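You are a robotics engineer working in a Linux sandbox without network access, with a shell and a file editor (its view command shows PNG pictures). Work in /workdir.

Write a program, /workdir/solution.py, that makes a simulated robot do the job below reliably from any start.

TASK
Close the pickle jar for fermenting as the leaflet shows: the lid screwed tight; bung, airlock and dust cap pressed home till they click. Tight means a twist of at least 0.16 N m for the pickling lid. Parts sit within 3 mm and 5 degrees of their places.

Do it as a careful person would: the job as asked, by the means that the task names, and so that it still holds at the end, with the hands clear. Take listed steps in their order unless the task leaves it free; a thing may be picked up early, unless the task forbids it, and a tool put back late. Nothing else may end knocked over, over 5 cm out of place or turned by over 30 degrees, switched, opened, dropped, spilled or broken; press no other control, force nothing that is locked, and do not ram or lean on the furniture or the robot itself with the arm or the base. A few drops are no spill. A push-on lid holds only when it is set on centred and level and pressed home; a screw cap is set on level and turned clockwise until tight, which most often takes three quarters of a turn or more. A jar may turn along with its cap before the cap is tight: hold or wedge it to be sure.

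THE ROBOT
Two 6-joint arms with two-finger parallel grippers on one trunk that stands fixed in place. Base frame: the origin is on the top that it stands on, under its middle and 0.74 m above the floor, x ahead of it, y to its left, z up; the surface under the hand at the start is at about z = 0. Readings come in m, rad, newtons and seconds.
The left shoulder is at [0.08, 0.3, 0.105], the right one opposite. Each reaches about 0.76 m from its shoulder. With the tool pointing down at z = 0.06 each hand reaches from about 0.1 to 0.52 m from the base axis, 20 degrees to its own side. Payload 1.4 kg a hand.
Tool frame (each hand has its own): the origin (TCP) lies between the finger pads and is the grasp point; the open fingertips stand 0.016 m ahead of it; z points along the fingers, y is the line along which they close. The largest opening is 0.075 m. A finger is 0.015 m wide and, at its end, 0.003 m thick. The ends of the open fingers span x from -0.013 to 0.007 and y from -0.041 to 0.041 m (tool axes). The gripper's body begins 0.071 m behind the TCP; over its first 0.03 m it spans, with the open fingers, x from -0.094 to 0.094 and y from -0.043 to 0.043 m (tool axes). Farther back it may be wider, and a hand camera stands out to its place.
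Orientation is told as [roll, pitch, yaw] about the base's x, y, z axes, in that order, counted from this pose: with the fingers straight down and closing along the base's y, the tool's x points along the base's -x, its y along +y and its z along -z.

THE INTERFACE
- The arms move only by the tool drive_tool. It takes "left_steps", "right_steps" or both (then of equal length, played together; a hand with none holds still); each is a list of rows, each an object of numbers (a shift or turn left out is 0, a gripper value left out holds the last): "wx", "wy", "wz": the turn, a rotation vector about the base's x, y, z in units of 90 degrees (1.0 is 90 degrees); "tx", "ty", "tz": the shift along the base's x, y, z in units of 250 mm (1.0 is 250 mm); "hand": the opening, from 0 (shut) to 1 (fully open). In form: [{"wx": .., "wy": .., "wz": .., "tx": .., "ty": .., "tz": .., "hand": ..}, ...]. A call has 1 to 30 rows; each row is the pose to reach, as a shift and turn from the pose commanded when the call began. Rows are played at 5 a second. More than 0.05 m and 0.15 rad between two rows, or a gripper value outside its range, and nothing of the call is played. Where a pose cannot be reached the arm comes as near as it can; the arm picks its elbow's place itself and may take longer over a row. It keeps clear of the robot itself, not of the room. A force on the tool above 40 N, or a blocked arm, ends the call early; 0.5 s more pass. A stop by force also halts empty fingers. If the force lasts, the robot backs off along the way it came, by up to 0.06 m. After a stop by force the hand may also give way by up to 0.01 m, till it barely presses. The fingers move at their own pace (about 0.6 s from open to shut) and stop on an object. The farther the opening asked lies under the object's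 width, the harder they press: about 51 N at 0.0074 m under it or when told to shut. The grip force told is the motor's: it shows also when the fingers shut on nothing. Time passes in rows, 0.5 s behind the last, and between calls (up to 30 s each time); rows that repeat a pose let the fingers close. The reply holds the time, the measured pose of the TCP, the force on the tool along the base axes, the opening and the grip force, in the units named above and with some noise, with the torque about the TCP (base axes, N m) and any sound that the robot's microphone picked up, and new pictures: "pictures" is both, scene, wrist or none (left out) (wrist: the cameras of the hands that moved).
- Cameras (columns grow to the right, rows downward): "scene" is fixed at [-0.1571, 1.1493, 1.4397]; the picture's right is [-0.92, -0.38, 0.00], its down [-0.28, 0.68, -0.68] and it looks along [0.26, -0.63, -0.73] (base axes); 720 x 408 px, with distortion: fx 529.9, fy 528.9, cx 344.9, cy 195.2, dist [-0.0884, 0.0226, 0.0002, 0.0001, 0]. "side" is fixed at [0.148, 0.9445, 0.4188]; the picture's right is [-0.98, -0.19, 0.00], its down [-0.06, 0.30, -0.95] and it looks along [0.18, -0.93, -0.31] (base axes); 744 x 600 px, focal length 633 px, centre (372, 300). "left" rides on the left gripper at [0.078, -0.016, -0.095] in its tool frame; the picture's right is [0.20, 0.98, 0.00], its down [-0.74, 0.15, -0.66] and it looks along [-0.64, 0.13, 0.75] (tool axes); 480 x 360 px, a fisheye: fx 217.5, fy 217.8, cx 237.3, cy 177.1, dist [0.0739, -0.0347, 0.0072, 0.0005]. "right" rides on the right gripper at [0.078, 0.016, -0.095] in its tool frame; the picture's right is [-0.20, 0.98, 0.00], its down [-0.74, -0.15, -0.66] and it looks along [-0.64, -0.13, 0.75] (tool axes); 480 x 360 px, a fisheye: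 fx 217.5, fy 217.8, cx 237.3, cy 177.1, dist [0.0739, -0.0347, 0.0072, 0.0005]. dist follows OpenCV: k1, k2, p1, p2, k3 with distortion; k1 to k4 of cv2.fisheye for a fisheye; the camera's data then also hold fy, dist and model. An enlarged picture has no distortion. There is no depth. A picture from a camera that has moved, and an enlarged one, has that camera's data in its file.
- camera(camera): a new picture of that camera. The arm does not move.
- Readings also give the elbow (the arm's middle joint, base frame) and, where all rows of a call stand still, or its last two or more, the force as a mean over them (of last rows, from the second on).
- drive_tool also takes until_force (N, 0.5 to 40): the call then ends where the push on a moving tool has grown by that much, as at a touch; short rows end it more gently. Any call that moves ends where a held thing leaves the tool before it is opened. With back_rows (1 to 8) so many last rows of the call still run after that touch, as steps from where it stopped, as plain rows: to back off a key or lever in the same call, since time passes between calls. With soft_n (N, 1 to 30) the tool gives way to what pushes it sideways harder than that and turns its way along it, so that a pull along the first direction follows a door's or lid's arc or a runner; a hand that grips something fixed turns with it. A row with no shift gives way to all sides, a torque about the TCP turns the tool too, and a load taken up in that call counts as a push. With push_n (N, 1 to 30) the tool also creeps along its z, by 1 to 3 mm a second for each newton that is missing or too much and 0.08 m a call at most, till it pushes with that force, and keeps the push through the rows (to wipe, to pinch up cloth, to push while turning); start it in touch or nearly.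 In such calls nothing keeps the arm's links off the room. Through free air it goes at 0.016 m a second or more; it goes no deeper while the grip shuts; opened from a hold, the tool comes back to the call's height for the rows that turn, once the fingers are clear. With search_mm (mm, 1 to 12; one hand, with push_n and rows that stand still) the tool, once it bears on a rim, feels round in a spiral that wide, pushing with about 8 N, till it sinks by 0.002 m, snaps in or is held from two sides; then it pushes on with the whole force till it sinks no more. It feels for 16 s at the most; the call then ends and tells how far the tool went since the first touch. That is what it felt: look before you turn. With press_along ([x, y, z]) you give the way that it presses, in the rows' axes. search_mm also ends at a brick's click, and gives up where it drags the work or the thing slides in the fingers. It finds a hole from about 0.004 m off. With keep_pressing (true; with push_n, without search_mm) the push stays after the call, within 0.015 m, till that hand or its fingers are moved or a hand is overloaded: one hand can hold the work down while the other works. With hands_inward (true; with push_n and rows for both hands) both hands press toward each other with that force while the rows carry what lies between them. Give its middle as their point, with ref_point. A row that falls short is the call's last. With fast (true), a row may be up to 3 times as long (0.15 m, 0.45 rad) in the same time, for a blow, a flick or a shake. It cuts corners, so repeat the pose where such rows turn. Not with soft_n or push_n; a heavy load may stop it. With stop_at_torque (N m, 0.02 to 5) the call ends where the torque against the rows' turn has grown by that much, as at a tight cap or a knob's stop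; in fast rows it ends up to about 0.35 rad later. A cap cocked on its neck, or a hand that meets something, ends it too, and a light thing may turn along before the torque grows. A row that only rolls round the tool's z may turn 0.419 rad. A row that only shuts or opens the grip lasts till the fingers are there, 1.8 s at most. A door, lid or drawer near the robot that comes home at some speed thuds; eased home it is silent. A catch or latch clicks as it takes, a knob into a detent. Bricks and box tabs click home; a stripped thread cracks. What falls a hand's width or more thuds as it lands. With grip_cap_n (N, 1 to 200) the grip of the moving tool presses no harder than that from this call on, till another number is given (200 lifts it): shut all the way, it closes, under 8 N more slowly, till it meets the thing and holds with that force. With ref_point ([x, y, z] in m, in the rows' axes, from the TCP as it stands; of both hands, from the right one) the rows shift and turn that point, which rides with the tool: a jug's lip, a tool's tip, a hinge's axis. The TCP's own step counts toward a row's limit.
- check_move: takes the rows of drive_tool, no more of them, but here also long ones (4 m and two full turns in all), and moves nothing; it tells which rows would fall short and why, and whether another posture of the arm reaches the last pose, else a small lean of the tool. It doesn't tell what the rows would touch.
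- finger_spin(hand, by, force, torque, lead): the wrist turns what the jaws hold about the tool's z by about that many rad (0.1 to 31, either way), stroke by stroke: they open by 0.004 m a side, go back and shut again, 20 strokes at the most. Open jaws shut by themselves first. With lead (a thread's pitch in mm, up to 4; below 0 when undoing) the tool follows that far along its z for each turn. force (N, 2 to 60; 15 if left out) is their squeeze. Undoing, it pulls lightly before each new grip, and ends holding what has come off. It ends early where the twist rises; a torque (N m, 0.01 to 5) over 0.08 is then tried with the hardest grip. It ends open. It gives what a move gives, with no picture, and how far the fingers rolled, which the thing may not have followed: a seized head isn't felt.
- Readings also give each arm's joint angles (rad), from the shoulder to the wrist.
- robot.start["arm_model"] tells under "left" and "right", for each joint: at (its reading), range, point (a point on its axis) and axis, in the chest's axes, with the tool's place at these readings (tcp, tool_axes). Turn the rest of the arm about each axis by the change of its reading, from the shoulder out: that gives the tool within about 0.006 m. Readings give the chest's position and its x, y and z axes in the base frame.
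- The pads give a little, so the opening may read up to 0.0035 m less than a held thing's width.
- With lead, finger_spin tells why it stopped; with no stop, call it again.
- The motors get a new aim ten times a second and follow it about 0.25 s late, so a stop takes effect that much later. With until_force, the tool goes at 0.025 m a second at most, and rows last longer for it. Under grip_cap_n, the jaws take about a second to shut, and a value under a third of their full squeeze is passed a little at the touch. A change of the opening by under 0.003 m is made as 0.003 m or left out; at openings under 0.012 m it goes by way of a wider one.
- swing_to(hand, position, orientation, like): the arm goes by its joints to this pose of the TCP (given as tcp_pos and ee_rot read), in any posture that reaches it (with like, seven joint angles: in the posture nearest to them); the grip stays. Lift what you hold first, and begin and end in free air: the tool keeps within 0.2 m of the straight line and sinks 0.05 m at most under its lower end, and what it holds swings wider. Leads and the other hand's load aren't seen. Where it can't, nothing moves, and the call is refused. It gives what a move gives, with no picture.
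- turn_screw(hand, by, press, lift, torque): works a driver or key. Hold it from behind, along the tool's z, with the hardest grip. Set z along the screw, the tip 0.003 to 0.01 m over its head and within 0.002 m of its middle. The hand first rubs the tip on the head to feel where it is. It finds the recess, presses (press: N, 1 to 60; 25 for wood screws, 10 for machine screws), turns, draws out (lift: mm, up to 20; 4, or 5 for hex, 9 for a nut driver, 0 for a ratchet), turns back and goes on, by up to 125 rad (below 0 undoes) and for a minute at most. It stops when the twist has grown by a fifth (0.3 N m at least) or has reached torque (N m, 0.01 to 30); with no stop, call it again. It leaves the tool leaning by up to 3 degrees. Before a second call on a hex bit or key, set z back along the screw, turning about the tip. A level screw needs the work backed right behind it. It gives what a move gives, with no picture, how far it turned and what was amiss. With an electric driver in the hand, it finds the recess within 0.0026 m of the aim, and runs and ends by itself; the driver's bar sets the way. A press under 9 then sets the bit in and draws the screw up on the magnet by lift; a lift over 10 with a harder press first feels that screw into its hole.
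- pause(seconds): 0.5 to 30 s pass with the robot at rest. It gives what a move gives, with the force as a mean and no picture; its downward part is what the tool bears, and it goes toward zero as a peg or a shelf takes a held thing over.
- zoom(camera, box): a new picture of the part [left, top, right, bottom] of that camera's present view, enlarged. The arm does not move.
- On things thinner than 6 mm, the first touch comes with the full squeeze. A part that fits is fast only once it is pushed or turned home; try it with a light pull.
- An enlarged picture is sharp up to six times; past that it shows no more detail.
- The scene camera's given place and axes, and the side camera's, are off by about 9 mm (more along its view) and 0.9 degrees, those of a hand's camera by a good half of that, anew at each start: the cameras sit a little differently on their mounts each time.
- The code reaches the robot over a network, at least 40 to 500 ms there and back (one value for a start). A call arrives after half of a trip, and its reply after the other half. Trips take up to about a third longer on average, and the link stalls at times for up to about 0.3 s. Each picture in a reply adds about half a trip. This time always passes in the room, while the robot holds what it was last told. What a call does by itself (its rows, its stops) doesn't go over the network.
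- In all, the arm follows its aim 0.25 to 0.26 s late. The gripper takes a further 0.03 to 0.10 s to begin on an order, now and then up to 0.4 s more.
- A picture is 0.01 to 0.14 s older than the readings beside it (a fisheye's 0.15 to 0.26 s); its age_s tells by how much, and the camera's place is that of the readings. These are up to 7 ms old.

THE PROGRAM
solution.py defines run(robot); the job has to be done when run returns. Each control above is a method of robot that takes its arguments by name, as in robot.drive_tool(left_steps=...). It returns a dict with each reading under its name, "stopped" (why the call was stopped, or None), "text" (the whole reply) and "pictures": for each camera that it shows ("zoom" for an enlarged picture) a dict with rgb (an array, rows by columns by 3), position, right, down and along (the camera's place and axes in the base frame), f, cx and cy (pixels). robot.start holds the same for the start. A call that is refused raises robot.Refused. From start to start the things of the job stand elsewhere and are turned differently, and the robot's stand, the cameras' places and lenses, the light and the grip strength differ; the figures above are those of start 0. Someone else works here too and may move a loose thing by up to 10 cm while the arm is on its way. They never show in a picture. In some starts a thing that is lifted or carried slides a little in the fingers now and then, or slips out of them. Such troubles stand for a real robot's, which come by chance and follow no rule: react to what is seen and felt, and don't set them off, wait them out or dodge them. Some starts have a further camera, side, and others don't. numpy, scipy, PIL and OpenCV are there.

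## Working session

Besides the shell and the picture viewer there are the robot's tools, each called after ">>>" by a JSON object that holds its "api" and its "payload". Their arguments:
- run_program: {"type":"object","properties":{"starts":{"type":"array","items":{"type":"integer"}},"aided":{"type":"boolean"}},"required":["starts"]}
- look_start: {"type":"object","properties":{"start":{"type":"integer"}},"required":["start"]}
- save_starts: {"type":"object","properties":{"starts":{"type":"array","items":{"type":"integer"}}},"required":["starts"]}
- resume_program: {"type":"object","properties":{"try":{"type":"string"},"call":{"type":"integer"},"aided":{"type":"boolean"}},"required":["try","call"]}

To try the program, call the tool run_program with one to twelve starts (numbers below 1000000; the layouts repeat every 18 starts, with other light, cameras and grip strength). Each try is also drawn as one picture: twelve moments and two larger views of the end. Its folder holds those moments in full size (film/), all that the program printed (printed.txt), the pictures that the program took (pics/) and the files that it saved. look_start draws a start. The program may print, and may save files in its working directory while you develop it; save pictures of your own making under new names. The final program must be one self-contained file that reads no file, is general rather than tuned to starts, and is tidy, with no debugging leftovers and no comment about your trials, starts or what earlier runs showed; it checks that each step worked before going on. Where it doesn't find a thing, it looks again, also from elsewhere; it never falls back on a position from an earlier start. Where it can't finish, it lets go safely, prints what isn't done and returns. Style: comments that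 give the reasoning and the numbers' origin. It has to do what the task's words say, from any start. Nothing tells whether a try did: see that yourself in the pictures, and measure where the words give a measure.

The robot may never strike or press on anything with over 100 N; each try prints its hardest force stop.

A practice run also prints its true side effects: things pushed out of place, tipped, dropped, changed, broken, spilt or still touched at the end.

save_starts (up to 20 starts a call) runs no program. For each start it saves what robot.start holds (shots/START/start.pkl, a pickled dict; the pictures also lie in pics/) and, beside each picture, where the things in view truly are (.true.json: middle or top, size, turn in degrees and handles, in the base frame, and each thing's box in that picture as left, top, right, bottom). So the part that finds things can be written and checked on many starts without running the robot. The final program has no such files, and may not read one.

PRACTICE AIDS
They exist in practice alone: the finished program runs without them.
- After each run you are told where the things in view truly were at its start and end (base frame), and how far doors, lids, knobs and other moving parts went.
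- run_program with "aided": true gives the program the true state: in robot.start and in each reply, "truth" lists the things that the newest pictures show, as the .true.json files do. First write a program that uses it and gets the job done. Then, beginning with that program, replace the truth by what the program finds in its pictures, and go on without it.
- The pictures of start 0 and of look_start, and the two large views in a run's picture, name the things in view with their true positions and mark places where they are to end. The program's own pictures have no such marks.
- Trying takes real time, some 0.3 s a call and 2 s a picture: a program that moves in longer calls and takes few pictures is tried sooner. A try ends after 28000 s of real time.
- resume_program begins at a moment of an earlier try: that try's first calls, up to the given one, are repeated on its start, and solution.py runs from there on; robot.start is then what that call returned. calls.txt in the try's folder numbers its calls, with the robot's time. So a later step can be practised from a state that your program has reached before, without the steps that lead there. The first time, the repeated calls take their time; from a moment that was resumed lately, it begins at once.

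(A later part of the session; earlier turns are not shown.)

```bash
cd /workdir && cat src/e_arm.py src/f_spot.py
```

```text
# --------------------------------------------------------------------------------------
# One arm with its gripper and camera
# --------------------------------------------------------------------------------------

class Failed(Exception):
    """A step didn't work; the message says how."""


class Dropped(Failed):
    """The part has left the fingers."""


WIDEST = 0.076      # the opening that "hand": 1 stands for
PINCH = MM * np.array([1, 0, 11])       # the middle of the fingertips, in tool axes
# How far each joint's aim has to lie ahead for one N m (rad), measured by pressing on the closed jar.
GIVE = np.array([0.008, 0.0035, 0.006, 0.075, 0.075, 0.075])


def backed_off(tool, height):
    """Straight up; or along the fingers if they point back, since above them there may be the arm's own shoulder."""
    return tool.shifted(height * (UP if lean_of(tool.R) > 0 else tool.axis / tool.axis[2]))


class Ear:
    """Counts the push fits that have yet to click. One that pops out again is due anew."""

    def __init__(self):
        self.due = 0

    def listen(self, reply):
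        for sound in re.findall("snap|pop", reply.get("heard") or ""):
            self.due = self.due + 1 if sound == "pop" else max(self.due - 1, 0)


class Arm:
    def __init__(self, robot, side, ear):
        self.robot, self.side, self.ear = robot, side, ear
        self.kinematics = Kinematics(robot.start["arm_model"][side], robot.start["chest position"])
        self.take(robot.start)
        self.aim = self.read                # the commanded pose, from which rows count
        self.lag = np.zeros(6)              # the shift and turn by which the readings trail it
        self.offsets = np.zeros(6)          # true less read joint angles, as far as they are known
        self.doubt = np.diag((DEG * np.array([0.1, 1.0, 1.0, 2.5, 1.0, 3.0])) ** 2)     # their covariance
        self.levelled_at = self.q
        self.lens = View(robot.start["pictures"][side])
        self.told_mount = self.mount = self.read.inverse() @ self.lens.told
        self.part = self.held = None        # what the fingers hold, and its pose in tool axes
        self.closed_to = 0.0                # the opening at which they took it
        self.other = None
        # At rest the hand is out to its own side, above the tallest part.
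        self.rest = self.stretched(np.sign(self.kinematics.base[1]) * 35 * DEG, 0.25, 0.19, 15 * DEG)

    def stretched(self, bearing, reach, height, lean):
        foot = self.kinematics.base * [1, 1, 0]
        return Pose(foot + reach * rot_z(bearing)[:, 0] + height * UP, tool_axes(bearing, lean))

    def take(self, reply):
        def get(name):
            return np.array(reply[f"{self.side}_{name}"], float)

        self.read = Pose(get("tcp_pos"), Rotation.from_euler("xyz", get("ee_rot")).as_matrix() @ TOOL_DOWN)
        self.force = get("mean force" if f"{self.side}_mean force" in reply else "force")
        self.moment, self.opening = get("moment"), float(get("opening"))

    @property
    def q(self):
        return self.kinematics.joints(self.read) + self.offsets

    @property
    def tool(self):
        """Where the tool truly is."""
        return self.kinematics.tool(self.q)

    @property
    def camera(self):
        return self.tool @ self.mount

    def bearing(self, point):
        return np.arctan2(*(point - self.kinematics.base)[1::-1])

    def reading_for(self, tool):
        return self.kinematics.tool(self.kinematics.joints(tool) - self.offsets)

    def spare(self, q):
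        return self.kinematics.spare(q - self.offsets)

    def level(self, fit, height):
        """A Kalman step on the offsets, from the fit of a thing that is upright at a known height."""
        q, standing = self.q, self.mount @ fit.pose

        def errors(change):
            pose = self.kinematics.tool(q + change) @ standing
            return np.r_[pose.axis[:2], pose.p[2] - height]

        # Sag and play change with the posture: by about half a degree from the table to the jar.
        self.doubt += np.diag([0, 0.1, 0.1, 1, 1, 1]) * DEG ** 2 * (0.01 + 0.3 * np.abs(q - self.levelled_at).max())
        slope = np.column_stack([(errors(1e-4 * e) - errors(0)) / 1e-4 for e in np.eye(6)])
        tilt = np.hypot(0.25 * DEG, 1.5 * fit.wobble)
        noise = np.diag([tilt, tilt, 2 * MM + 0.007 * np.linalg.norm(fit.pose.p)]) ** 2
        trust = np.linalg.inv(slope @ self.doubt @ slope.T + noise)
        trust *= min(1, 16 / (errors(0) @ trust @ errors(0)))       # over four sigmas off, it is rather a bad fit
        gain = self.doubt @ slope.T @ trust
        self.offsets, self.doubt = self.offsets - gain @ errors(0), self.doubt - gain @ slope @ self.doubt
        self.levelled_at = q

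    # Looking

    def picture(self, reply, key):
        self.ear.listen(reply)
        view = View(reply["pictures"][key], self.lens.table)
        self.read = view.told @ self.told_mount.inverse()       # the arm may have settled since its last reply
        return view

    def glance(self):
        return self.picture(self.robot.camera(camera=self.side), self.side)

    def look(self, points, margin):
        """An enlarged picture that takes in `points` (tool axes) and `margin` metres around them."""
        points = self.mount.local(points)
        pixels = self.lens.project(points)
        low, high = np.clip([pixels.min(axis=0), pixels.max(axis=0)], 0, self.lens.size)
        half = (high - low).max() / 2 + margin * self.lens.focal[0] / np.linalg.norm(points, axis=1).mean()
        half = np.clip(half, 40, 150)       # from sixfold to the widest that a flat picture shows well
        centre = np.clip((low + high) / 2, half, self.lens.size - half)
        return self.picture(self.robot.zoom(camera=self.side, box=np.r_[centre - half, centre + half].tolist()), "zoom")

    def screens(self):
        """What the hand puts in front of its own camera."""
        tool = self.mount.inverse()
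        return [(Fingers(self.opening), tool)] + ([(self.part, tool @ self.held)] if self.part else [])

    def calibrate(self):
        """Finds where the camera truly sits, from how it sees the open fingers."""
        fingers, guess = Fingers(self.opening), self.told_mount.inverse()
        view = self.look(MM * np.array(box([7], (-45, 45), (-25, 16))), 12 * MM)
        start = slide(view, fingers, guess, within=18 * MM, depths=np.linspace(0.87, 1.13, 11))
        fit = fit_edges(view, fingers, guess, shift=6 * MM, tilt=0.6 * DEG, spin=0.6 * DEG, start=start)
        self.mount = fit.pose.inverse()
        note('mount', self.side, fit.support, (self.mount.p - self.told_mount.p) / MM); show(view, [(fingers, fit.pose, ())], 'mount')  #D
        return fit.support > 0.6

    # Moving

    def rows(self, poses, opening=None):
        """Poses, as they are to be read, in the form that the robot takes."""
        rows = []
        for pose in poses:
            step = np.r_[(pose.p - self.aim.p) / 0.25, rotvec_of(pose.R @ self.aim.R.T) / (np.pi / 2)]
            rows.append(dict(zip(("tx", "ty", "tz", "wx", "wy", "wz"), step.tolist())))
            if opening is not None:
                rows[-1]["hand"] = float(np.clip(opening / WIDEST, 0, 1))
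        return {f"{self.side}_steps": rows}

    def drive(self, poses, opening=None, **options):
        """Plays poses as rows. Returns why the robot stopped early, or None."""
        for first in range(0, len(poses), 30):
            batch = poses[first:first + 30]
            reply = self.robot.drive_tool(**self.rows(batch, opening), **options)
            self.take(reply)
            self.ear.listen(reply)
            stopped = reply["stopped"] or next((key for key in reply if "out of reach" in key), None)
            self.aim = self.read if stopped else batch[-1]
            note('      lag', (self.aim.p - self.read.p) @ rot_z(self.bearing(self.read.p)) / MM, rotvec_of(self.aim.R @ self.read.R.T) @ rot_z(self.bearing(self.read.p)) / DEG)  #D
            if self.part and self.opening < self.closed_to - 5 * MM:
                name, self.part = self.part.name, None
                raise Dropped(f"the {name} slipped out of the fingers")
            if stopped:
                return stopped
        return None

    def line(self, goal, step=20 * MM, settle=1, **options):
        """A straight move to a commanded pose, `step` a row, and `settle` rows to come to rest."""
        shift, turn = goal.p - self.aim.p, rotvec_of(goal.R @ self.aim.R.T)
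        count = int(max(np.linalg.norm(shift) / step, np.linalg.norm(turn) / 0.08)) + 1
        shares = np.r_[np.arange(1, count + 1) / count, np.ones(settle)]
        return self.drive([Pose(self.aim.p + shift * k, rot_of(turn * k) @ self.aim.R) for k in shares], **options)

    def reach(self, tool, **options):
        """Brings the tool to a pose, aiming beyond it by as much as the soft joints have lately fallen short."""
        goal = self.reading_for(tool)
        stopped = self.line(Pose(goal.p + self.lag[:3], rot_of(self.lag[3:]) @ goal.R), **options)
        if not stopped:
            self.learn_lag()
        return stopped

    def learn_lag(self):
        lag = np.r_[self.aim.p - self.read.p, rotvec_of(self.aim.R @ self.read.R.T)]
        most = np.repeat([3.5 * MM, DEG], 3)       # more than this comes from touching something
        self.lag += 0.6 * (np.clip(lag, -most, most) - self.lag)

    def rise(self, by):
        return self.reach(self.tool.shifted(by * UP), step=10 * MM)

    def grip(self, opening, force=200):
        self.drive([self.aim] * 3, opening, grip_cap_n=force)

    def push(self, force):
        """Moves the aim so that the fingertips come near to pressing the held part straight down with `force`.

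        The wrist is ten times softer than the arm, so an aim that only goes down pushes along the
        hand, sideways by half as much again. Hence each joint gets the lead that its own torque needs.
        The grip is only as firm as the push needs: then the part can swivel between the pads, and
        the hand can't lever the bung out, which takes about 0.3 N m.
        """
        wanted = force * np.r_[UP, np.cross(self.tool.R @ PINCH, UP)]
        torque = self.kinematics.jacobian(self.q).T @ (np.r_[self.force, self.moment] - wanted)
        goal = self.kinematics.tool(self.kinematics.joints(self.aim) + 0.8 * GIVE * torque)
        squeeze = 4 + 1.3 * max(abs(force), 0.7 * self.force[2])
        return self.line(goal, step=4 * MM, settle=4, opening=0, grip_cap_n=float(squeeze))

    # Keeping clear

    def spheres(self, q, opening=None):
        """The hand with its wrist, the forearm, and the upper arm with the base."""
        shoulder, elbow, wrist, tool = self.kinematics.links(q)
        hand = hand_spheres(self.side, self.opening if opening is None else opening)
        if self.part and opening is None:
            hand = np.vstack([hand, self.part.spheres(self.held)])
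        motors = np.c_[wrist.out([[0.07, 0, -0.07], [0, 0, -0.01]]), [0.048, 0.048]]
        base = self.kinematics.base
        return (np.vstack([np.c_[tool.out(hand[:, :3]), hand[:, 3]], motors]), sphere_chain(elbow, wrist.p, 0.048, 6),
                np.vstack([sphere_chain(shoulder, elbow, 0.045, 6), sphere_chain(base * [1, 1, 0], base, 0.05, 3)]))

    def clearance(self, obstacles, opening=None):
        """A function of the joint angles: the least gap to the obstacles, the table and the robot itself.

        With `opening` it is for a grasp to come: the other arm rests, and the fingertips may come down to the table.
        """
        other = self.other
        robot = np.vstack([MAST_SPHERES, *other.spheres(other.kinematics.joints(other.rest) if opening else other.q)])
        tips = np.flatnonzero(hand_spheres(self.side, 0)[:, 2] > -15 * MM) if opening else []

        def gap(q):
            hand, fore, upper = self.spheres(q, opening)
            moving = np.vstack([hand, fore, upper[2:6]])
            # The table's height and the arm's own links are known better than the rest, hence some grace.
            return min(np.delete(hand[:, 2] - hand[:, 3], tips).min() + 0.005,
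                       sphere_gaps(hand, upper).min() + 0.015, sphere_gaps(moving, robot).min(),
                       *((thing.distance(moving[:, :3]) - moving[:, 3]).min() for thing in obstacles))

        return gap

    def room_at_base(self, tool):
        """How far the gripper's body stays outside the zone in which the robot may refuse a pose as too near its base."""
        return np.linalg.norm((tool.out(PALM_SPHERES[-3, :3]) - self.kinematics.base)[:2]) - 0.21

    def is_allowed(self, tool):
        """Asks the robot whether it would go to a low pose, and to one a little nearer to its base."""
        if self.room_at_base(tool) > 0.02:
            return True
        bearing = self.bearing(tool.p)
        nearer = tool.shifted(rot_z(bearing) @ [-7 * MM, 0, -3 * MM])
        stops = [self.aim, self.stretched(bearing, 0.3, 0.225, 22 * DEG),
                 *map(self.reading_for, (backed_off(tool, 0.07), nearer))]
        qs = [self.kinematics.joints(pose) for pose in stops]
        poses = [self.kinematics.tool(q) for a, b in zip(qs, qs[1:]) for q in np.linspace(a, b, 9)[1:]]
        short = self.robot.check_move(**self.rows(poses))["text"].split("(")[0]
        note('allowed?', self.side, round(self.room_at_base(tool) / MM), round(lean_of(tool.R) / DEG), short[-40:])  #D
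        return all(int(row) < 16 for row in re.findall(r"\d+", short))        # from row 16 on it closes in

    def between(self, a, b):
        """Joint angles from a to b, close enough together to be rows: 0.04 m and 0.13 rad."""
        count = 1
        while True:
            qs = np.linspace(a, b, count + 1)
            tools = [self.kinematics.tool(q) for q in qs]
            worst = max(max(np.linalg.norm(u.p - v.p) / 0.04, np.linalg.norm(rotvec_of(u.R @ v.R.T)) / 0.13)
                        for u, v in zip(tools, tools[1:]))
            if worst <= 1:
                return list(qs[1:])
            count = int(np.ceil(count * worst))

    def way_to(self, end, obstacles, first):
        """Joint angles to pass on the way to `end`. Try 0 is the direct way, later ones have random way points."""
        start, gap = self.kinematics.joints(self.aim) + self.offsets, self.clearance(obstacles)
        ends = [(q, gap(q) - 2 * MM) for q in (start, end)]

        def clear(q, margin):       # the margin may shrink towards the ends to what they have themselves
            return gap(q) > min(margin, *(least + 0.03 * np.abs(q - at).max() for at, least in ends))

        random = np.random.default_rng(first)
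        raised = np.array([0, -0.25, -0.1, -0.3, 0, 0])
        for attempt in range(first, 900):
            shares = np.linspace(0, 1, 2 + min(attempt, 1 + attempt % 2))[1:-1, None]
            via = start + (end - start) * shares + min(attempt / 60, 1.5) * (
                raised + 0.3 * random.normal(size=(len(shares), 6)))
            stops = [start, *np.clip(via, *(self.kinematics.limits + [0.12, -0.12]).T), end]
            if any(self.spare(q) < 0 for q in stops[1:-1]):
                continue
            path = [q for a, b in zip(stops, stops[1:]) for q in np.linspace(a, b, 3 + int(np.abs(b - a).max() / 0.05))]
            if all(clear(q, 0.04 - attempt * 3e-5) for q in random.permutation(path)):
                note('travel', attempt, [round(e[1], 3) for e in ends])  #D
                return [q for a, b in zip(stops, stops[1:]) for q in self.between(a, b)]
        raise Failed(f"the {self.side} arm finds no clear way")

    def travel(self, tool, obstacles, opening=None):
        """Goes to a far pose by the joints. If something stops it, it tries a higher way."""
        for first in (0, 60, 90):
            way = self.way_to(self.kinematics.joints(tool), obstacles, first)
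            self.drive([self.kinematics.tool(q - self.offsets) for q in way + way[-1:] * 2], opening)
            if np.linalg.norm(self.tool.p - tool.p) < 0.025:
                self.lag[:] = 0
                return self.learn_lag()
        raise Failed(f"the {self.side} arm is blocked")
# --------------------------------------------------------------------------------------
# Spotting things in a wide picture
# --------------------------------------------------------------------------------------

# Round stand-ins for the square things, good enough to tell their blobs by.
SHAPES = {**PARTS,
          "jar": Lathe("pickles", [(0, 40), (50, 40), (50, 125), (0, 125)]),
          "block": Lathe("wood", [(0, 0), (47, 0), (47, 28), (0, 28)])}


def hull_of(pixels):
    hull = cv2.convexHull(pixels.reshape(-1, 2).astype(np.float32))
    moments = cv2.moments(hull)
    return hull, moments["m00"], np.array([moments["m10"], moments["m01"]]) / max(moments["m00"], 1e-9)


def blobs(view, colour):
    """The patches of a colour, each as its hull, that hull's area and its centre."""
    mask = (likeness(view.smooth, colour, view.table) > 0.5).astype(np.uint8)
    mask = cv2.morphologyEx(mask, cv2.MORPH_CLOSE, np.ones((3, 3)))
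    if colour != "ring":        # the blurred edges of other things make thin lines of almost any colour
        mask = cv2.morphologyEx(mask, cv2.MORPH_OPEN, np.ones((3, 3)))
    contours = cv2.findContours(mask, cv2.RETR_EXTERNAL, cv2.CHAIN_APPROX_NONE)[0]
    hulls = [hull_of(contour + 0.5 * np.array([[1, 0], [-1, 0], [0, 1], [0, -1]])) for contour in contours]
    return [hull for hull in hulls if hull[1] > 40]


def spot(view, camera, name):
    """Blobs that have a thing's colour, and its outline if it stood on the table: (score, pose), best first."""
    shape, found = SHAPES[name], []

    def looks_like(colour, pixels):
        return likeness(sample(view.smooth, pixels.reshape(-1, 1, 2)), colour, view.table).mean()

    for blob, area, centre in blobs(view, shape.name):
        pixel = centre
        for _ in range(2):
            ray = camera.R @ view.rays(pixel)
            foot = camera.p + ray * (camera.p[2] - shape.middle[2]) / max(-ray[2], 0.05) - shape.middle
            outline, expected, middle = hull_of(view.project(camera.local(shape.outline(ORIGIN.shifted(foot), 16))))
            pixel = pixel + centre - middle
        if np.linalg.norm(foot - camera.p) > 0.75:
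            continue
        common = cv2.intersectConvexConvex(blob, outline + np.float32(centre - middle))[0]
        if name == "jar":       # only the pickle jar has a tray's wall in front of it
            wall = [foot + 0.06 * rot_z(turn) @ unit(-ray * [1, 1, 0]) + 0.025 * UP for turn in np.linspace(-1, 1, 9)]
            setting = looks_like("wood", view.project(camera.local(wall)))
        else:                   # the leaflet's drawings have the right colours too, but paper around them
            setting = looks_like("table", blob + 5 * unit(blob - centre))
        score = common / (area + expected - common) * min(1, 0.3 + 1.4 * setting)
        found.append((score * (1 if view.shows(blob, 1).all() else 0.75), ORIGIN.shifted(foot)))
    return sorted(found, key=lambda blob: -blob[0])


def spot_leaflet(looks):
    """Lays pictures, each with its camera's pose, flat on the table, and finds where the paper begins."""
    x, y = np.meshgrid(np.arange(0.2, 0.95, 0.005), np.arange(-1, 1, 0.005), indexing="ij")
    cells, total, weights = np.dstack([x, y, 0 * x]), 0, 1.0
    for view, camera in looks:
        points = camera.local(cells)
        pixels = view.project(points)
        paper, table, finger = (likeness(sample(view.smooth, pixels), name, view.table)
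                                for name in ("paper", "table", "finger"))
        weight = view.shows(pixels) * (finger < 0.3) / (points ** 2).sum(axis=2) ** 2       # near views count most
        total, weights = total + weight * (paper - table), weights + weight
    patch = 0.005 * np.dstack([*np.mgrid[-55:56, -55:56], np.zeros((111, 111))])
    best = (0.3, None)
    for heading in np.arange(-40, 41, 2) * DEG:
        back, along, _ = np.moveaxis(patch @ rot_z(heading), 2, 0)
        strip = (np.abs(back) < 0.025) & (np.abs(along) < Leaflet.HALF_WIDTH + 0.05)
        template = strip * np.where((back > 0) & (np.abs(along) < Leaflet.HALF_WIDTH), 1.5, -1.0)
        match = cv2.filter2D(total / weights, -1, template / np.abs(template).sum())
        if match.max() > best[0]:
            best = (match.max(), Leaflet(cells.reshape(-1, 3)[match.argmax(), :2], heading))
    note('leaflet', best[0], best[1] and best[1].frame.p)  #D
    return best[1]
```

```bash
cd /workdir && cat src/g_table.py src/h_plan.py
```

```text
# --------------------------------------------------------------------------------------
# What is known of the table, and looking for what isn't
# --------------------------------------------------------------------------------------

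JAR = Jar()
# The spare block's place is only roughly known, so it is taken as 5 mm larger than it is.
MODELS = {**PARTS, "jar": JAR, "block": Solid("wood", box((-45, 45), (-45, 45), (0, 31)))}
SEEN = 0.55     # least support of a fit that is taken as true: right ones have 0.65 to 0.95, wrong ones 0.4


def stood_up(pose, about):
    return pose.turned(rot_between(pose.axis, UP), pose.out(about))


def apart(a, b):
    return np.linalg.norm((a.p - b.p)[:2])


class Table:
    def __init__(self, arms):
        self.arms = arms
        self.places = {}        # the jar, the block and the loose parts: pose of the foot
        self.fitted = {}        # the parts that are in place: pose of the foot in the jar's axes
        self.tumbled = set()    # the parts that have fallen or been moved, and so may lie any way up
        self.barred = []        # arms with poses in which they didn't get the part
        self.leaflet = None
        self.looks = []         # the wide pictures so far, each with its arm and read joint angles

    def obstacles(self, but=()):
        posts = []
        for name, place in self.places.items():
            if name not in ("jar", *but):
                middle, points = place.out(SHAPES[name].middle), SHAPES[name].outline(place)
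                radius = np.linalg.norm((points - middle)[..., :2], axis=-1).max()
                posts.append(Post(middle, radius + 0.009 * (name == "block"), points[..., 2].max()))      # its corners
        if "jar" not in self.places:        # it may be anywhere in front of the robot
            posts.append(Post([0.55, 0], 0, Jar.RIM_HEIGHT, (0.3, 1.0)))
        elif "jar" not in but:              # neck, body, tray, the tray's tabs, and what is on the jar
            at = self.places["jar"].p
            posts += [Post(at, 0.042, Jar.RIM_HEIGHT), Post(at, 0.015, 0.135, (0.031, 0.031)),
                      Post(at, 0, 0.04, (0.059, 0.059)), Post(at, 0, 0.012, (0.013, 0.082))]
            posts += [Post(at, PARTS[name].radius, pose.p[2] + PARTS[name].height) for name, pose in self.fitted.items()]
        return posts + [self.leaflet] * bool(self.leaflet)

    def measure(self, arm, name, guess, within, tilt=5 * DEG):
        """A close look at a thing on the table. Notes its place and tells whether it was there."""
        model, tumbled = MODELS[name], name in self.tumbled
        outline = SHAPES[name].outline(arm.tool.inverse() @ guess).reshape(-1, 3)
        view = arm.look(outline, within + (0.02 if name == "jar" else 0.005))
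        start = arm.camera.inverse() @ guess
        screens = arm.screens() + [(MODELS[other], arm.camera.inverse() @ place) for other, place in self.places.items()
                                   if other != name and apart(place, guess) < 0.15]
        if tumbled and within > 10 * MM:
            fit = find_tumbled(view, model, start, screens, within, UP @ arm.camera.R)
        else:
            fit = find(view, model, start, screens, within, tilt, 5 * DEG if name == "jar" else 1e-4)
        seen = arm.camera @ fit.pose
        standing = seen.tilt < 6 * DEG and abs(seen.p[2]) < 15 * MM if tumbled else seen.tilt < 2 * tilt + 3 * DEG
        there = fit.support > SEEN and (standing or tumbled)
        if there and standing:
            arm.level(fit, 0.0)
            self.places[name] = stood_up(arm.camera @ fit.pose, model.middle)
        elif there:
            self.places[name] = seen
        note('measure', name, 'sup', fit.support, fit.count, 'wob', fit.wobble / DEG, 'moved', (seen.p - guess.p) / MM, 'axis', seen.axis[:2] / DEG, 'err', err(name, arm.camera @ fit.pose), 'off', arm.offsets / DEG, f'TUMBLED {seen.tilt / DEG:.0f} {tr(name)}' if tumbled else '', '' if there else 'NOT THERE'); show(view, [(model, fit.pose, screens)], name, arm=arm, start=(start.p, start.R), within=within)  #D
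        return there

    def take_in(self, arm, view, wanted=()):
        """Learns from a wide picture where the wanted things are, and whether others have been moved."""
        self.looks.append((view, arm, arm.q - arm.offsets))
        for name in ("jar", *PARTS, "block"):
            if name not in (*wanted, *self.places, "block"):
                continue
            known, middle = self.places.get(name), SHAPES[name].middle
            for score, place in spot(view, arm.camera, name)[:2]:
                distance = np.linalg.norm(place.p - arm.camera.p)
                if name in wanted and not known:
                    likely = score > (0.25 if name in self.tumbled else 0.45)       # lying, it has another outline
                    if likely and distance < 0.62 and self.measure(arm, name, place, 0.1 * distance):
                        break
                elif name != "jar" and score > (0.72 if name == "block" else 0.8) and distance < 0.42:
                    note('update', name, score, distance, 'was', name in self.places and err(name, self.places[name]), 'now', err(name, place))  #D
                    self.places[name] = known.shifted((place.p - known.out(middle)) * [1, 1, 0]) if name in self.tumbled else place
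                    break

    def find_leaflet(self):
        self.leaflet = spot_leaflet([(view, arm.kinematics.tool(q + arm.offsets) @ arm.mount)
                                     for view, arm, q in self.looks]) or self.leaflet

    def lookouts(self):
        """Hand poses above the jar's height. With the wrist rolled, the camera sees the arm's own foot."""
        for arm, bearing, (reach, roll) in itertools.product(
                self.arms, np.arange(-90, 91, 15) * DEG, [(0.2, 0), (0.3, 0), (0.26, -50), (0.26, 50), (0.26, -100), (0.26, 100)]):
            q = arm.kinematics.joints(arm.stretched(bearing, reach, 0.225, 22 * DEG))
            yield arm, q + [0, 0, 0, 0, 0, roll * DEG]

    def in_sight(self, arm, q, cells):
        """How well the arm's camera would see each of these points of the table, from 0 to 1."""
        camera = arm.kinematics.tool(q) @ arm.mount
        distance = np.linalg.norm(cells - camera.p, axis=1)
        quality = arm.lens.shows(arm.lens.project(camera.local(cells)), 35) * np.clip((0.62 - distance) / 0.2, 0, 1)
        spheres = np.vstack([*arm.spheres(q), *arm.other.spheres(arm.other.q), MAST_SPHERES]) - [*camera.p, 0]
        away = np.linalg.norm(spheres[:, :3], axis=1)
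        along = unit(cells - camera.p) @ spheres[:, :3].T
        behind = (along > 0.05) & (along < distance[:, None]) & (away ** 2 - along ** 2 < (spheres[:, 3] + 0.08 * away) ** 2)
        quality *= ~behind.any(axis=1)
        if "jar" in self.places:
            jar = Post(self.places["jar"].p, 0.07, Jar.RIM_HEIGHT)
            for share in np.linspace(0, 0.6, 7):
                quality *= jar.distance(cells + share * (camera.p - cells)) > 0
        return quality

    def search(self, wanted, near=None):
        """Looks from one place after another, always at the most of what is unseen, till all are found."""
        x, y = np.mgrid[0:0.68:0.035, -0.75:0.75:0.035]
        cells = np.c_[x.ravel(), y.ravel(), 0 * x.ravel()]
        unseen = np.ones(len(cells)) if near is None else 0.02 + np.exp(-((cells - near) ** 2).sum(axis=1) / 0.15 ** 2)
        unseen *= np.exp(-((cells[:, 0] - 0.35) / 0.35) ** 2 - (cells[:, 1] / 0.55) ** 2)        # likelier in front
        if self.leaflet:
            unseen *= self.leaflet.distance(cells) > 0
        lookouts = list(self.lookouts())
        for _ in range(20):
            if all(name in self.places for name in wanted):
                return
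            gaps = {arm: arm.clearance(self.obstacles()) for arm in self.arms}
            sights = [self.in_sight(arm, q, cells) * (gaps[arm](q) > 0.035) for arm, q in lookouts]
            best = np.argmax(sights @ unseen)
            arm, q = lookouts.pop(best)
            unseen *= 1 - 0.85 * sights[best]
            arm.travel(arm.kinematics.tool(q), self.obstacles(), WIDEST)
            self.take_in(arm, arm.glance(), wanted)
        missing = [name for name in wanted if name not in self.places]
        if missing:
            raise Failed(f"the {' and the '.join(missing)} can't be found")
# --------------------------------------------------------------------------------------
# Which hand takes a part, and how
# --------------------------------------------------------------------------------------

class Handling:
    """How a part is taken and where it goes. Lengths are given in mm, angles in degrees.

    pinch, width: how far above its foot the fingertips take it, and its width there
    entry, rest, seat: the height of its foot where it can first touch what it goes on, where it
        is let go or the pressing begins, and when it is home
    leans: the least, best and most that the hand may lean; the wrist can't point straight down
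        at the jar's height, and with too much lean the fingers don't pass the jar's mouth
    short: how far above its rest the way down is aimed; under 0 for those that have to touch
    squeeze: the grip in N while it is carried; light for thin parts and for rubber, which would lose its shape
    above: how far above the entry it arrives, which is more than the jar's height can be misjudged;
        the hand goes back there to check its work
    """

    def __init__(self, pinch, width, entry, rest, seat, leans, short=0, squeeze=200, above=20):
        self.pinch, self.width, self.entry, self.rest, self.seat = MM * np.array([pinch, width, entry, rest, seat])
        self.leans, self.short, self.squeeze = leans, short * MM, squeeze
        self.opening = min(self.width + 24 * MM, WIDEST)
        self.arrival = self.entry + above * MM


HANDLING = {
    "disc": Handling(27, 14, 163, 121.5, 120, (12, 24, 44), 7),
    "weight": Handling(20, 42, 163, 126, 125, (12, 22, 32), 7),
    "lid": Handling(31, 48, 164, 155, 149, (28, 34, 44), -2),
    "ring": Handling(9.5, 58, 191, 168.5, 167, (16, 28, 44), 0, 25),
    "bung": Handling(25, 33, 191, 178.5, 177, (16, 26, 44), -2, 16),       # any lower, the fingers land on the knob
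    "airlock": Handling(62, 36, 203, 186, 183, (20, 30, 52), -2),
    "bell": Handling(30, 24, 259, 240, 213, (24, 34, 48), 0, 25, 45),      # the fingers don't fit into the cup
    "cap": Handling(9.5, 44, 259, 252, 249, (24, 32, 48), -2),
}


def pinching(point, axes):
    return Pose(point - axes @ PINCH, axes)


class Stance:
    """An arm's pose at a part on the table: its score, the tool's pose and the part's."""

    def __init__(self, score, arm=None, tool=None, place=None):
        self.score, self.arm, self.tool, self.place = score, arm, tool, place

    def following(self, place):
        """The tool's pose if the part is found a little elsewhere; its turn about its own axis doesn't matter."""
        return self.tool.turned(rot_between(self.place.axis, place.axis), self.place.p).shifted(place.p - self.place.p)


class Planner:
    """Scores ways to take one part. From 1 up a way is comfortable, under 0 impossible.

    All parts are round, so the hand may come from any side; only its lean against the part's axis
    stays the same from the table to the jar. Where no arm can do both, the part is first set down
    nearer. A fallen part is stood up likewise: taken leaning one way, and set down leaning the other.
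    """

    TWISTS = sorted(range(-170, 181, 10), key=abs)

    def __init__(self, table, name):
        self.table, self.part, self.how = table, PARTS[name], HANDLING[name]
        self.others = table.obstacles(but=[name])
        self.on_table = {arm: arm.clearance(self.others, self.how.opening) for arm in table.arms}
        self.at_jar = {arm: arm.clearance(table.obstacles(but=["jar"]), self.how.opening) for arm in table.arms}
        self.place = table.places[name]
        if self.part.span(self.place)[0] < 15 * MM:
            self.place = self.lowered(self.place)
        self.fallen = self.place.tilt > 45 * DEG
        self.refused = []       # arms with poses that the robot won't take
        self.pinch = min(self.how.pinch, self.part.height - 9 * MM) if self.fallen else self.how.pinch

    def lowered(self, place):
        return place.shifted(-self.part.span(place)[0] * UP)

    @staticmethod
    def ease(arm, gap, tools):
        """Counted in 0.12 rad to the joints' limits and 20 mm of room."""
        qs = [arm.kinematics.joints(tool) for tool in tools]
        joints = min(1.4, *(arm.spare(q) / 0.12 for q in qs))
        return joints - 1 if joints < 0 else min(joints, *(gap(q) / 0.02 for q in qs))

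    def ease_on_table(self, arm, tool):
        if any(arm is other and apart(tool, pose) < 25 * MM and np.linalg.norm(rotvec_of(tool.R.T @ pose.R)) < 9 * DEG
               for other, pose in self.table.barred + self.refused):
            return -1
        tools = [backed_off(tool, height) for height in (0, 0.035, 0.075)]
        ease = min(self.ease(arm, self.on_table[arm], tools), 1.2 * np.exp(arm.room_at_base(tool) / 0.06))
        sight = np.linspace(tool.out(arm.mount.p), tool.out(PINCH) * [1, 1, 0.3], 12)
        return 0.45 if ease > 0.45 and any(thing.distance(sight).min() < 0 for thing in self.others) else ease

    def stance(self, arm, lean, place, pinch, outward=0.0):
        """The best side to come from, with the fingers closing level; straight from the shoulder is preferred."""
        best, point = Stance(-np.inf), place.out(pinch * UP)
        bearing, tipped = arm.bearing(point), rot_between(UP, place.axis)
        for twist in self.TWISTS:
            axes = tipped @ tool_axes(bearing + twist * DEG, lean * DEG)
            liking = 1 - abs(heading_of(rot_z(-bearing) @ axes)) / 12 - abs(axes[2, 1])
            if best.score < 1.4 * liking and abs(axes[2, 1]) < 0.2 and axes[2, 2] < -0.35:
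                tool = pinching(point + outward * axes[:, ::2] @ (rot_z(bearing)[:, 0] @ axes[:, ::2]), axes)
                best = max(best, Stance(self.ease_on_table(arm, tool) * liking, arm, tool, place), key=lambda s: s.score)
        return best

    def ease_at_jar(self, arm, lean):
        jar, how = self.table.places["jar"].p, self.how
        stops = [(how.arrival, 0), (how.rest, 0)] + [(how.seat, -STROKE), (how.rest, STROKE)] * (self.part.name == "lid")
        return self.ease(arm, self.at_jar[arm], [
            pinching(jar + (z + how.pinch) * UP, tool_axes(arm.bearing(jar) + twist, lean * DEG)) for z, twist in stops])

    def landing(self, lean, tilt):
        """How to set the part down upright (tilt 0) or on its side (90 or -90), if it is held at this lean.

        Returns a score and the hand's lean. The camera or the fingers' backs meet the table beyond
        a lean that grows with the height; the part has to tip the rest of the way by itself.
        """
        radius, height = self.part.radius, self.part.height
        sole = self.part.profile[1, 0]
        tips_back = np.arctan2(*((0.4 * height, radius) if tilt else (sole, 0.6 * height))) / DEG
        raised = (radius if tilt else self.pinch) / MM
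        wanted = (lean - tilt + 180) % 360 - 180
        possible = np.clip(wanted, -23 - 0.45 * raised, 42 + 0.36 * raised)
        return 1 - abs(wanted - possible) / tips_back, possible, wanted - possible + tilt

    def free_points(self, arm):
        """Points between the shoulders, where there is sure to be table, and how well each suits the part and this arm."""
        points = np.array(box(np.arange(0.17, 0.5, 0.04), np.arange(-0.3, 0.31, 0.04), [0.0]))
        foot_plates = [Post(each.kinematics.base, 0, 0.1, (0.04, 0.1)) for each in self.table.arms]
        size = np.hypot(self.part.radius, self.part.height / 2 * self.fallen)
        room = np.min([thing.distance(points + 0.005 * UP) for thing in self.others + foot_plates], axis=0) - size
        reach = np.linalg.norm((points - arm.kinematics.base)[:, :2], axis=1)
        return points, np.clip(room / 0.05, 0, 1) * (1 - np.abs(reach - 0.32))

    def relay(self, takes, second, to_beat):
        """The best way to set the part down where it can be taken better: a score and two stances."""
        # Setting a part down costs little, but the airlock has to balance on its stem again.
        worth = 0.05 if self.part.name == "airlock" and not self.fallen else 0.4
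        ways = [(worth * (0.3 if tilt else 1) * min(take.score, 1) * self.landing(lean, tilt)[0], take, lean, tilt)
                for (_, lean), take in takes.items() if take.score > 0 for tilt in ((0, 90, -90) if self.fallen else [0])]
        ways = sorted((way for way in ways if way[0] > 0), key=lambda way: 1e-5 * abs(way[2] - self.how.leans[1]) - way[0])
        points, appeal = self.free_points(second[0])
        best = (to_beat, None, None)
        for most, take, lean, tilt in [way for way in ways if not way[3]][:4] + [way for way in ways if way[3]][:4]:
            _, hand, turned = self.landing(lean, tilt)
            for index in np.argsort(-appeal):
                score, spot = most * appeal[index], ORIGIN.shifted(points[index])
                if score < 1.25 * best[0] + 1e-4:
                    break
                if tilt:        # it is laid so that the same hand can then stand it up
                    put = then = self.stance(take.arm, 8 - 0.4 * tilt, spot, self.part.radius)
                else:
                    put, then = self.stance(take.arm, hand, spot, self.pinch), self.stance(*second, spot, self.how.pinch)
                if min(put.score, then.score) > 0:
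                    heading = heading_of(put.tool.R)
                    place = self.lowered(spot.turned(rot_z(heading) @ rot_y(turned * DEG), spot.out(self.pinch * UP)))
                    tool = pinching(place.out(self.pinch * UP), tool_axes(heading, hand * DEG))
                    score *= min(self.ease_on_table(take.arm, tool) / 0.5, then.score / 0.5, 1)
                    if score > best[0]:
                        best = (score, take, Stance(score, take.arm, tool, place))
        return best

    def best_way(self, outward):
        least, best, most = self.how.leans
        flanged = self.part.radius > 0.6 * self.how.width       # a stem or knob can only be had from above
        takes = {way: self.stance(*way, self.place, self.pinch, outward)
                 for way in itertools.product(self.table.arms, range(-28, 61, 4) if flanged else range(-180, 180, 4))}
        fits = {way: self.ease_at_jar(*way) for way in takes if least <= way[1] <= most}

        def liking(way):
            return 1 - 0.012 * abs(way[1] - best)

        direct = max(fits, key=lambda way: min(fits[way], takes[way].score) * liking(way))
        ease = -1 if self.fallen or outward else min(fits[direct], takes[direct].score)
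        score, take, put = self.relay(takes, max(fits, key=lambda way: fits[way] * liking(way)), max(ease, 0))
        if not take and ease < -0.1:        # the spheres are about 2 mm fatter than the hand
            return None
        t_ = take or takes[direct]; note('PLAN', self.part.name, score, t_.arm.side, 'lean', round(lean_of(t_.tool.R) / DEG), 'twist', round((heading_of(t_.tool.R) - t_.arm.bearing(t_.tool.p)) / DEG), 'direct', ease, *(('via', put.place.p / MM, 'tilt', put.place.tilt / DEG, 'lean', lean_of(put.tool.R) / DEG) if put else ()))  #D
        return take or takes[direct], put

    def choose(self):
        """The stance in which to take the part, and the one in which to set it down (None for the jar)."""
        for outward in (0, 7 * MM):     # right by the arm's base, the pads' corners have to do
            self.refused = []
            while way := self.best_way(outward):
                refused = [(stance.arm, stance.tool) for stance in way if stance and not stance.arm.is_allowed(stance.tool)]
                if not refused:
                    return way
                self.refused += refused
        raise Failed(f"no hand can get at the {self.part.name}")
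```

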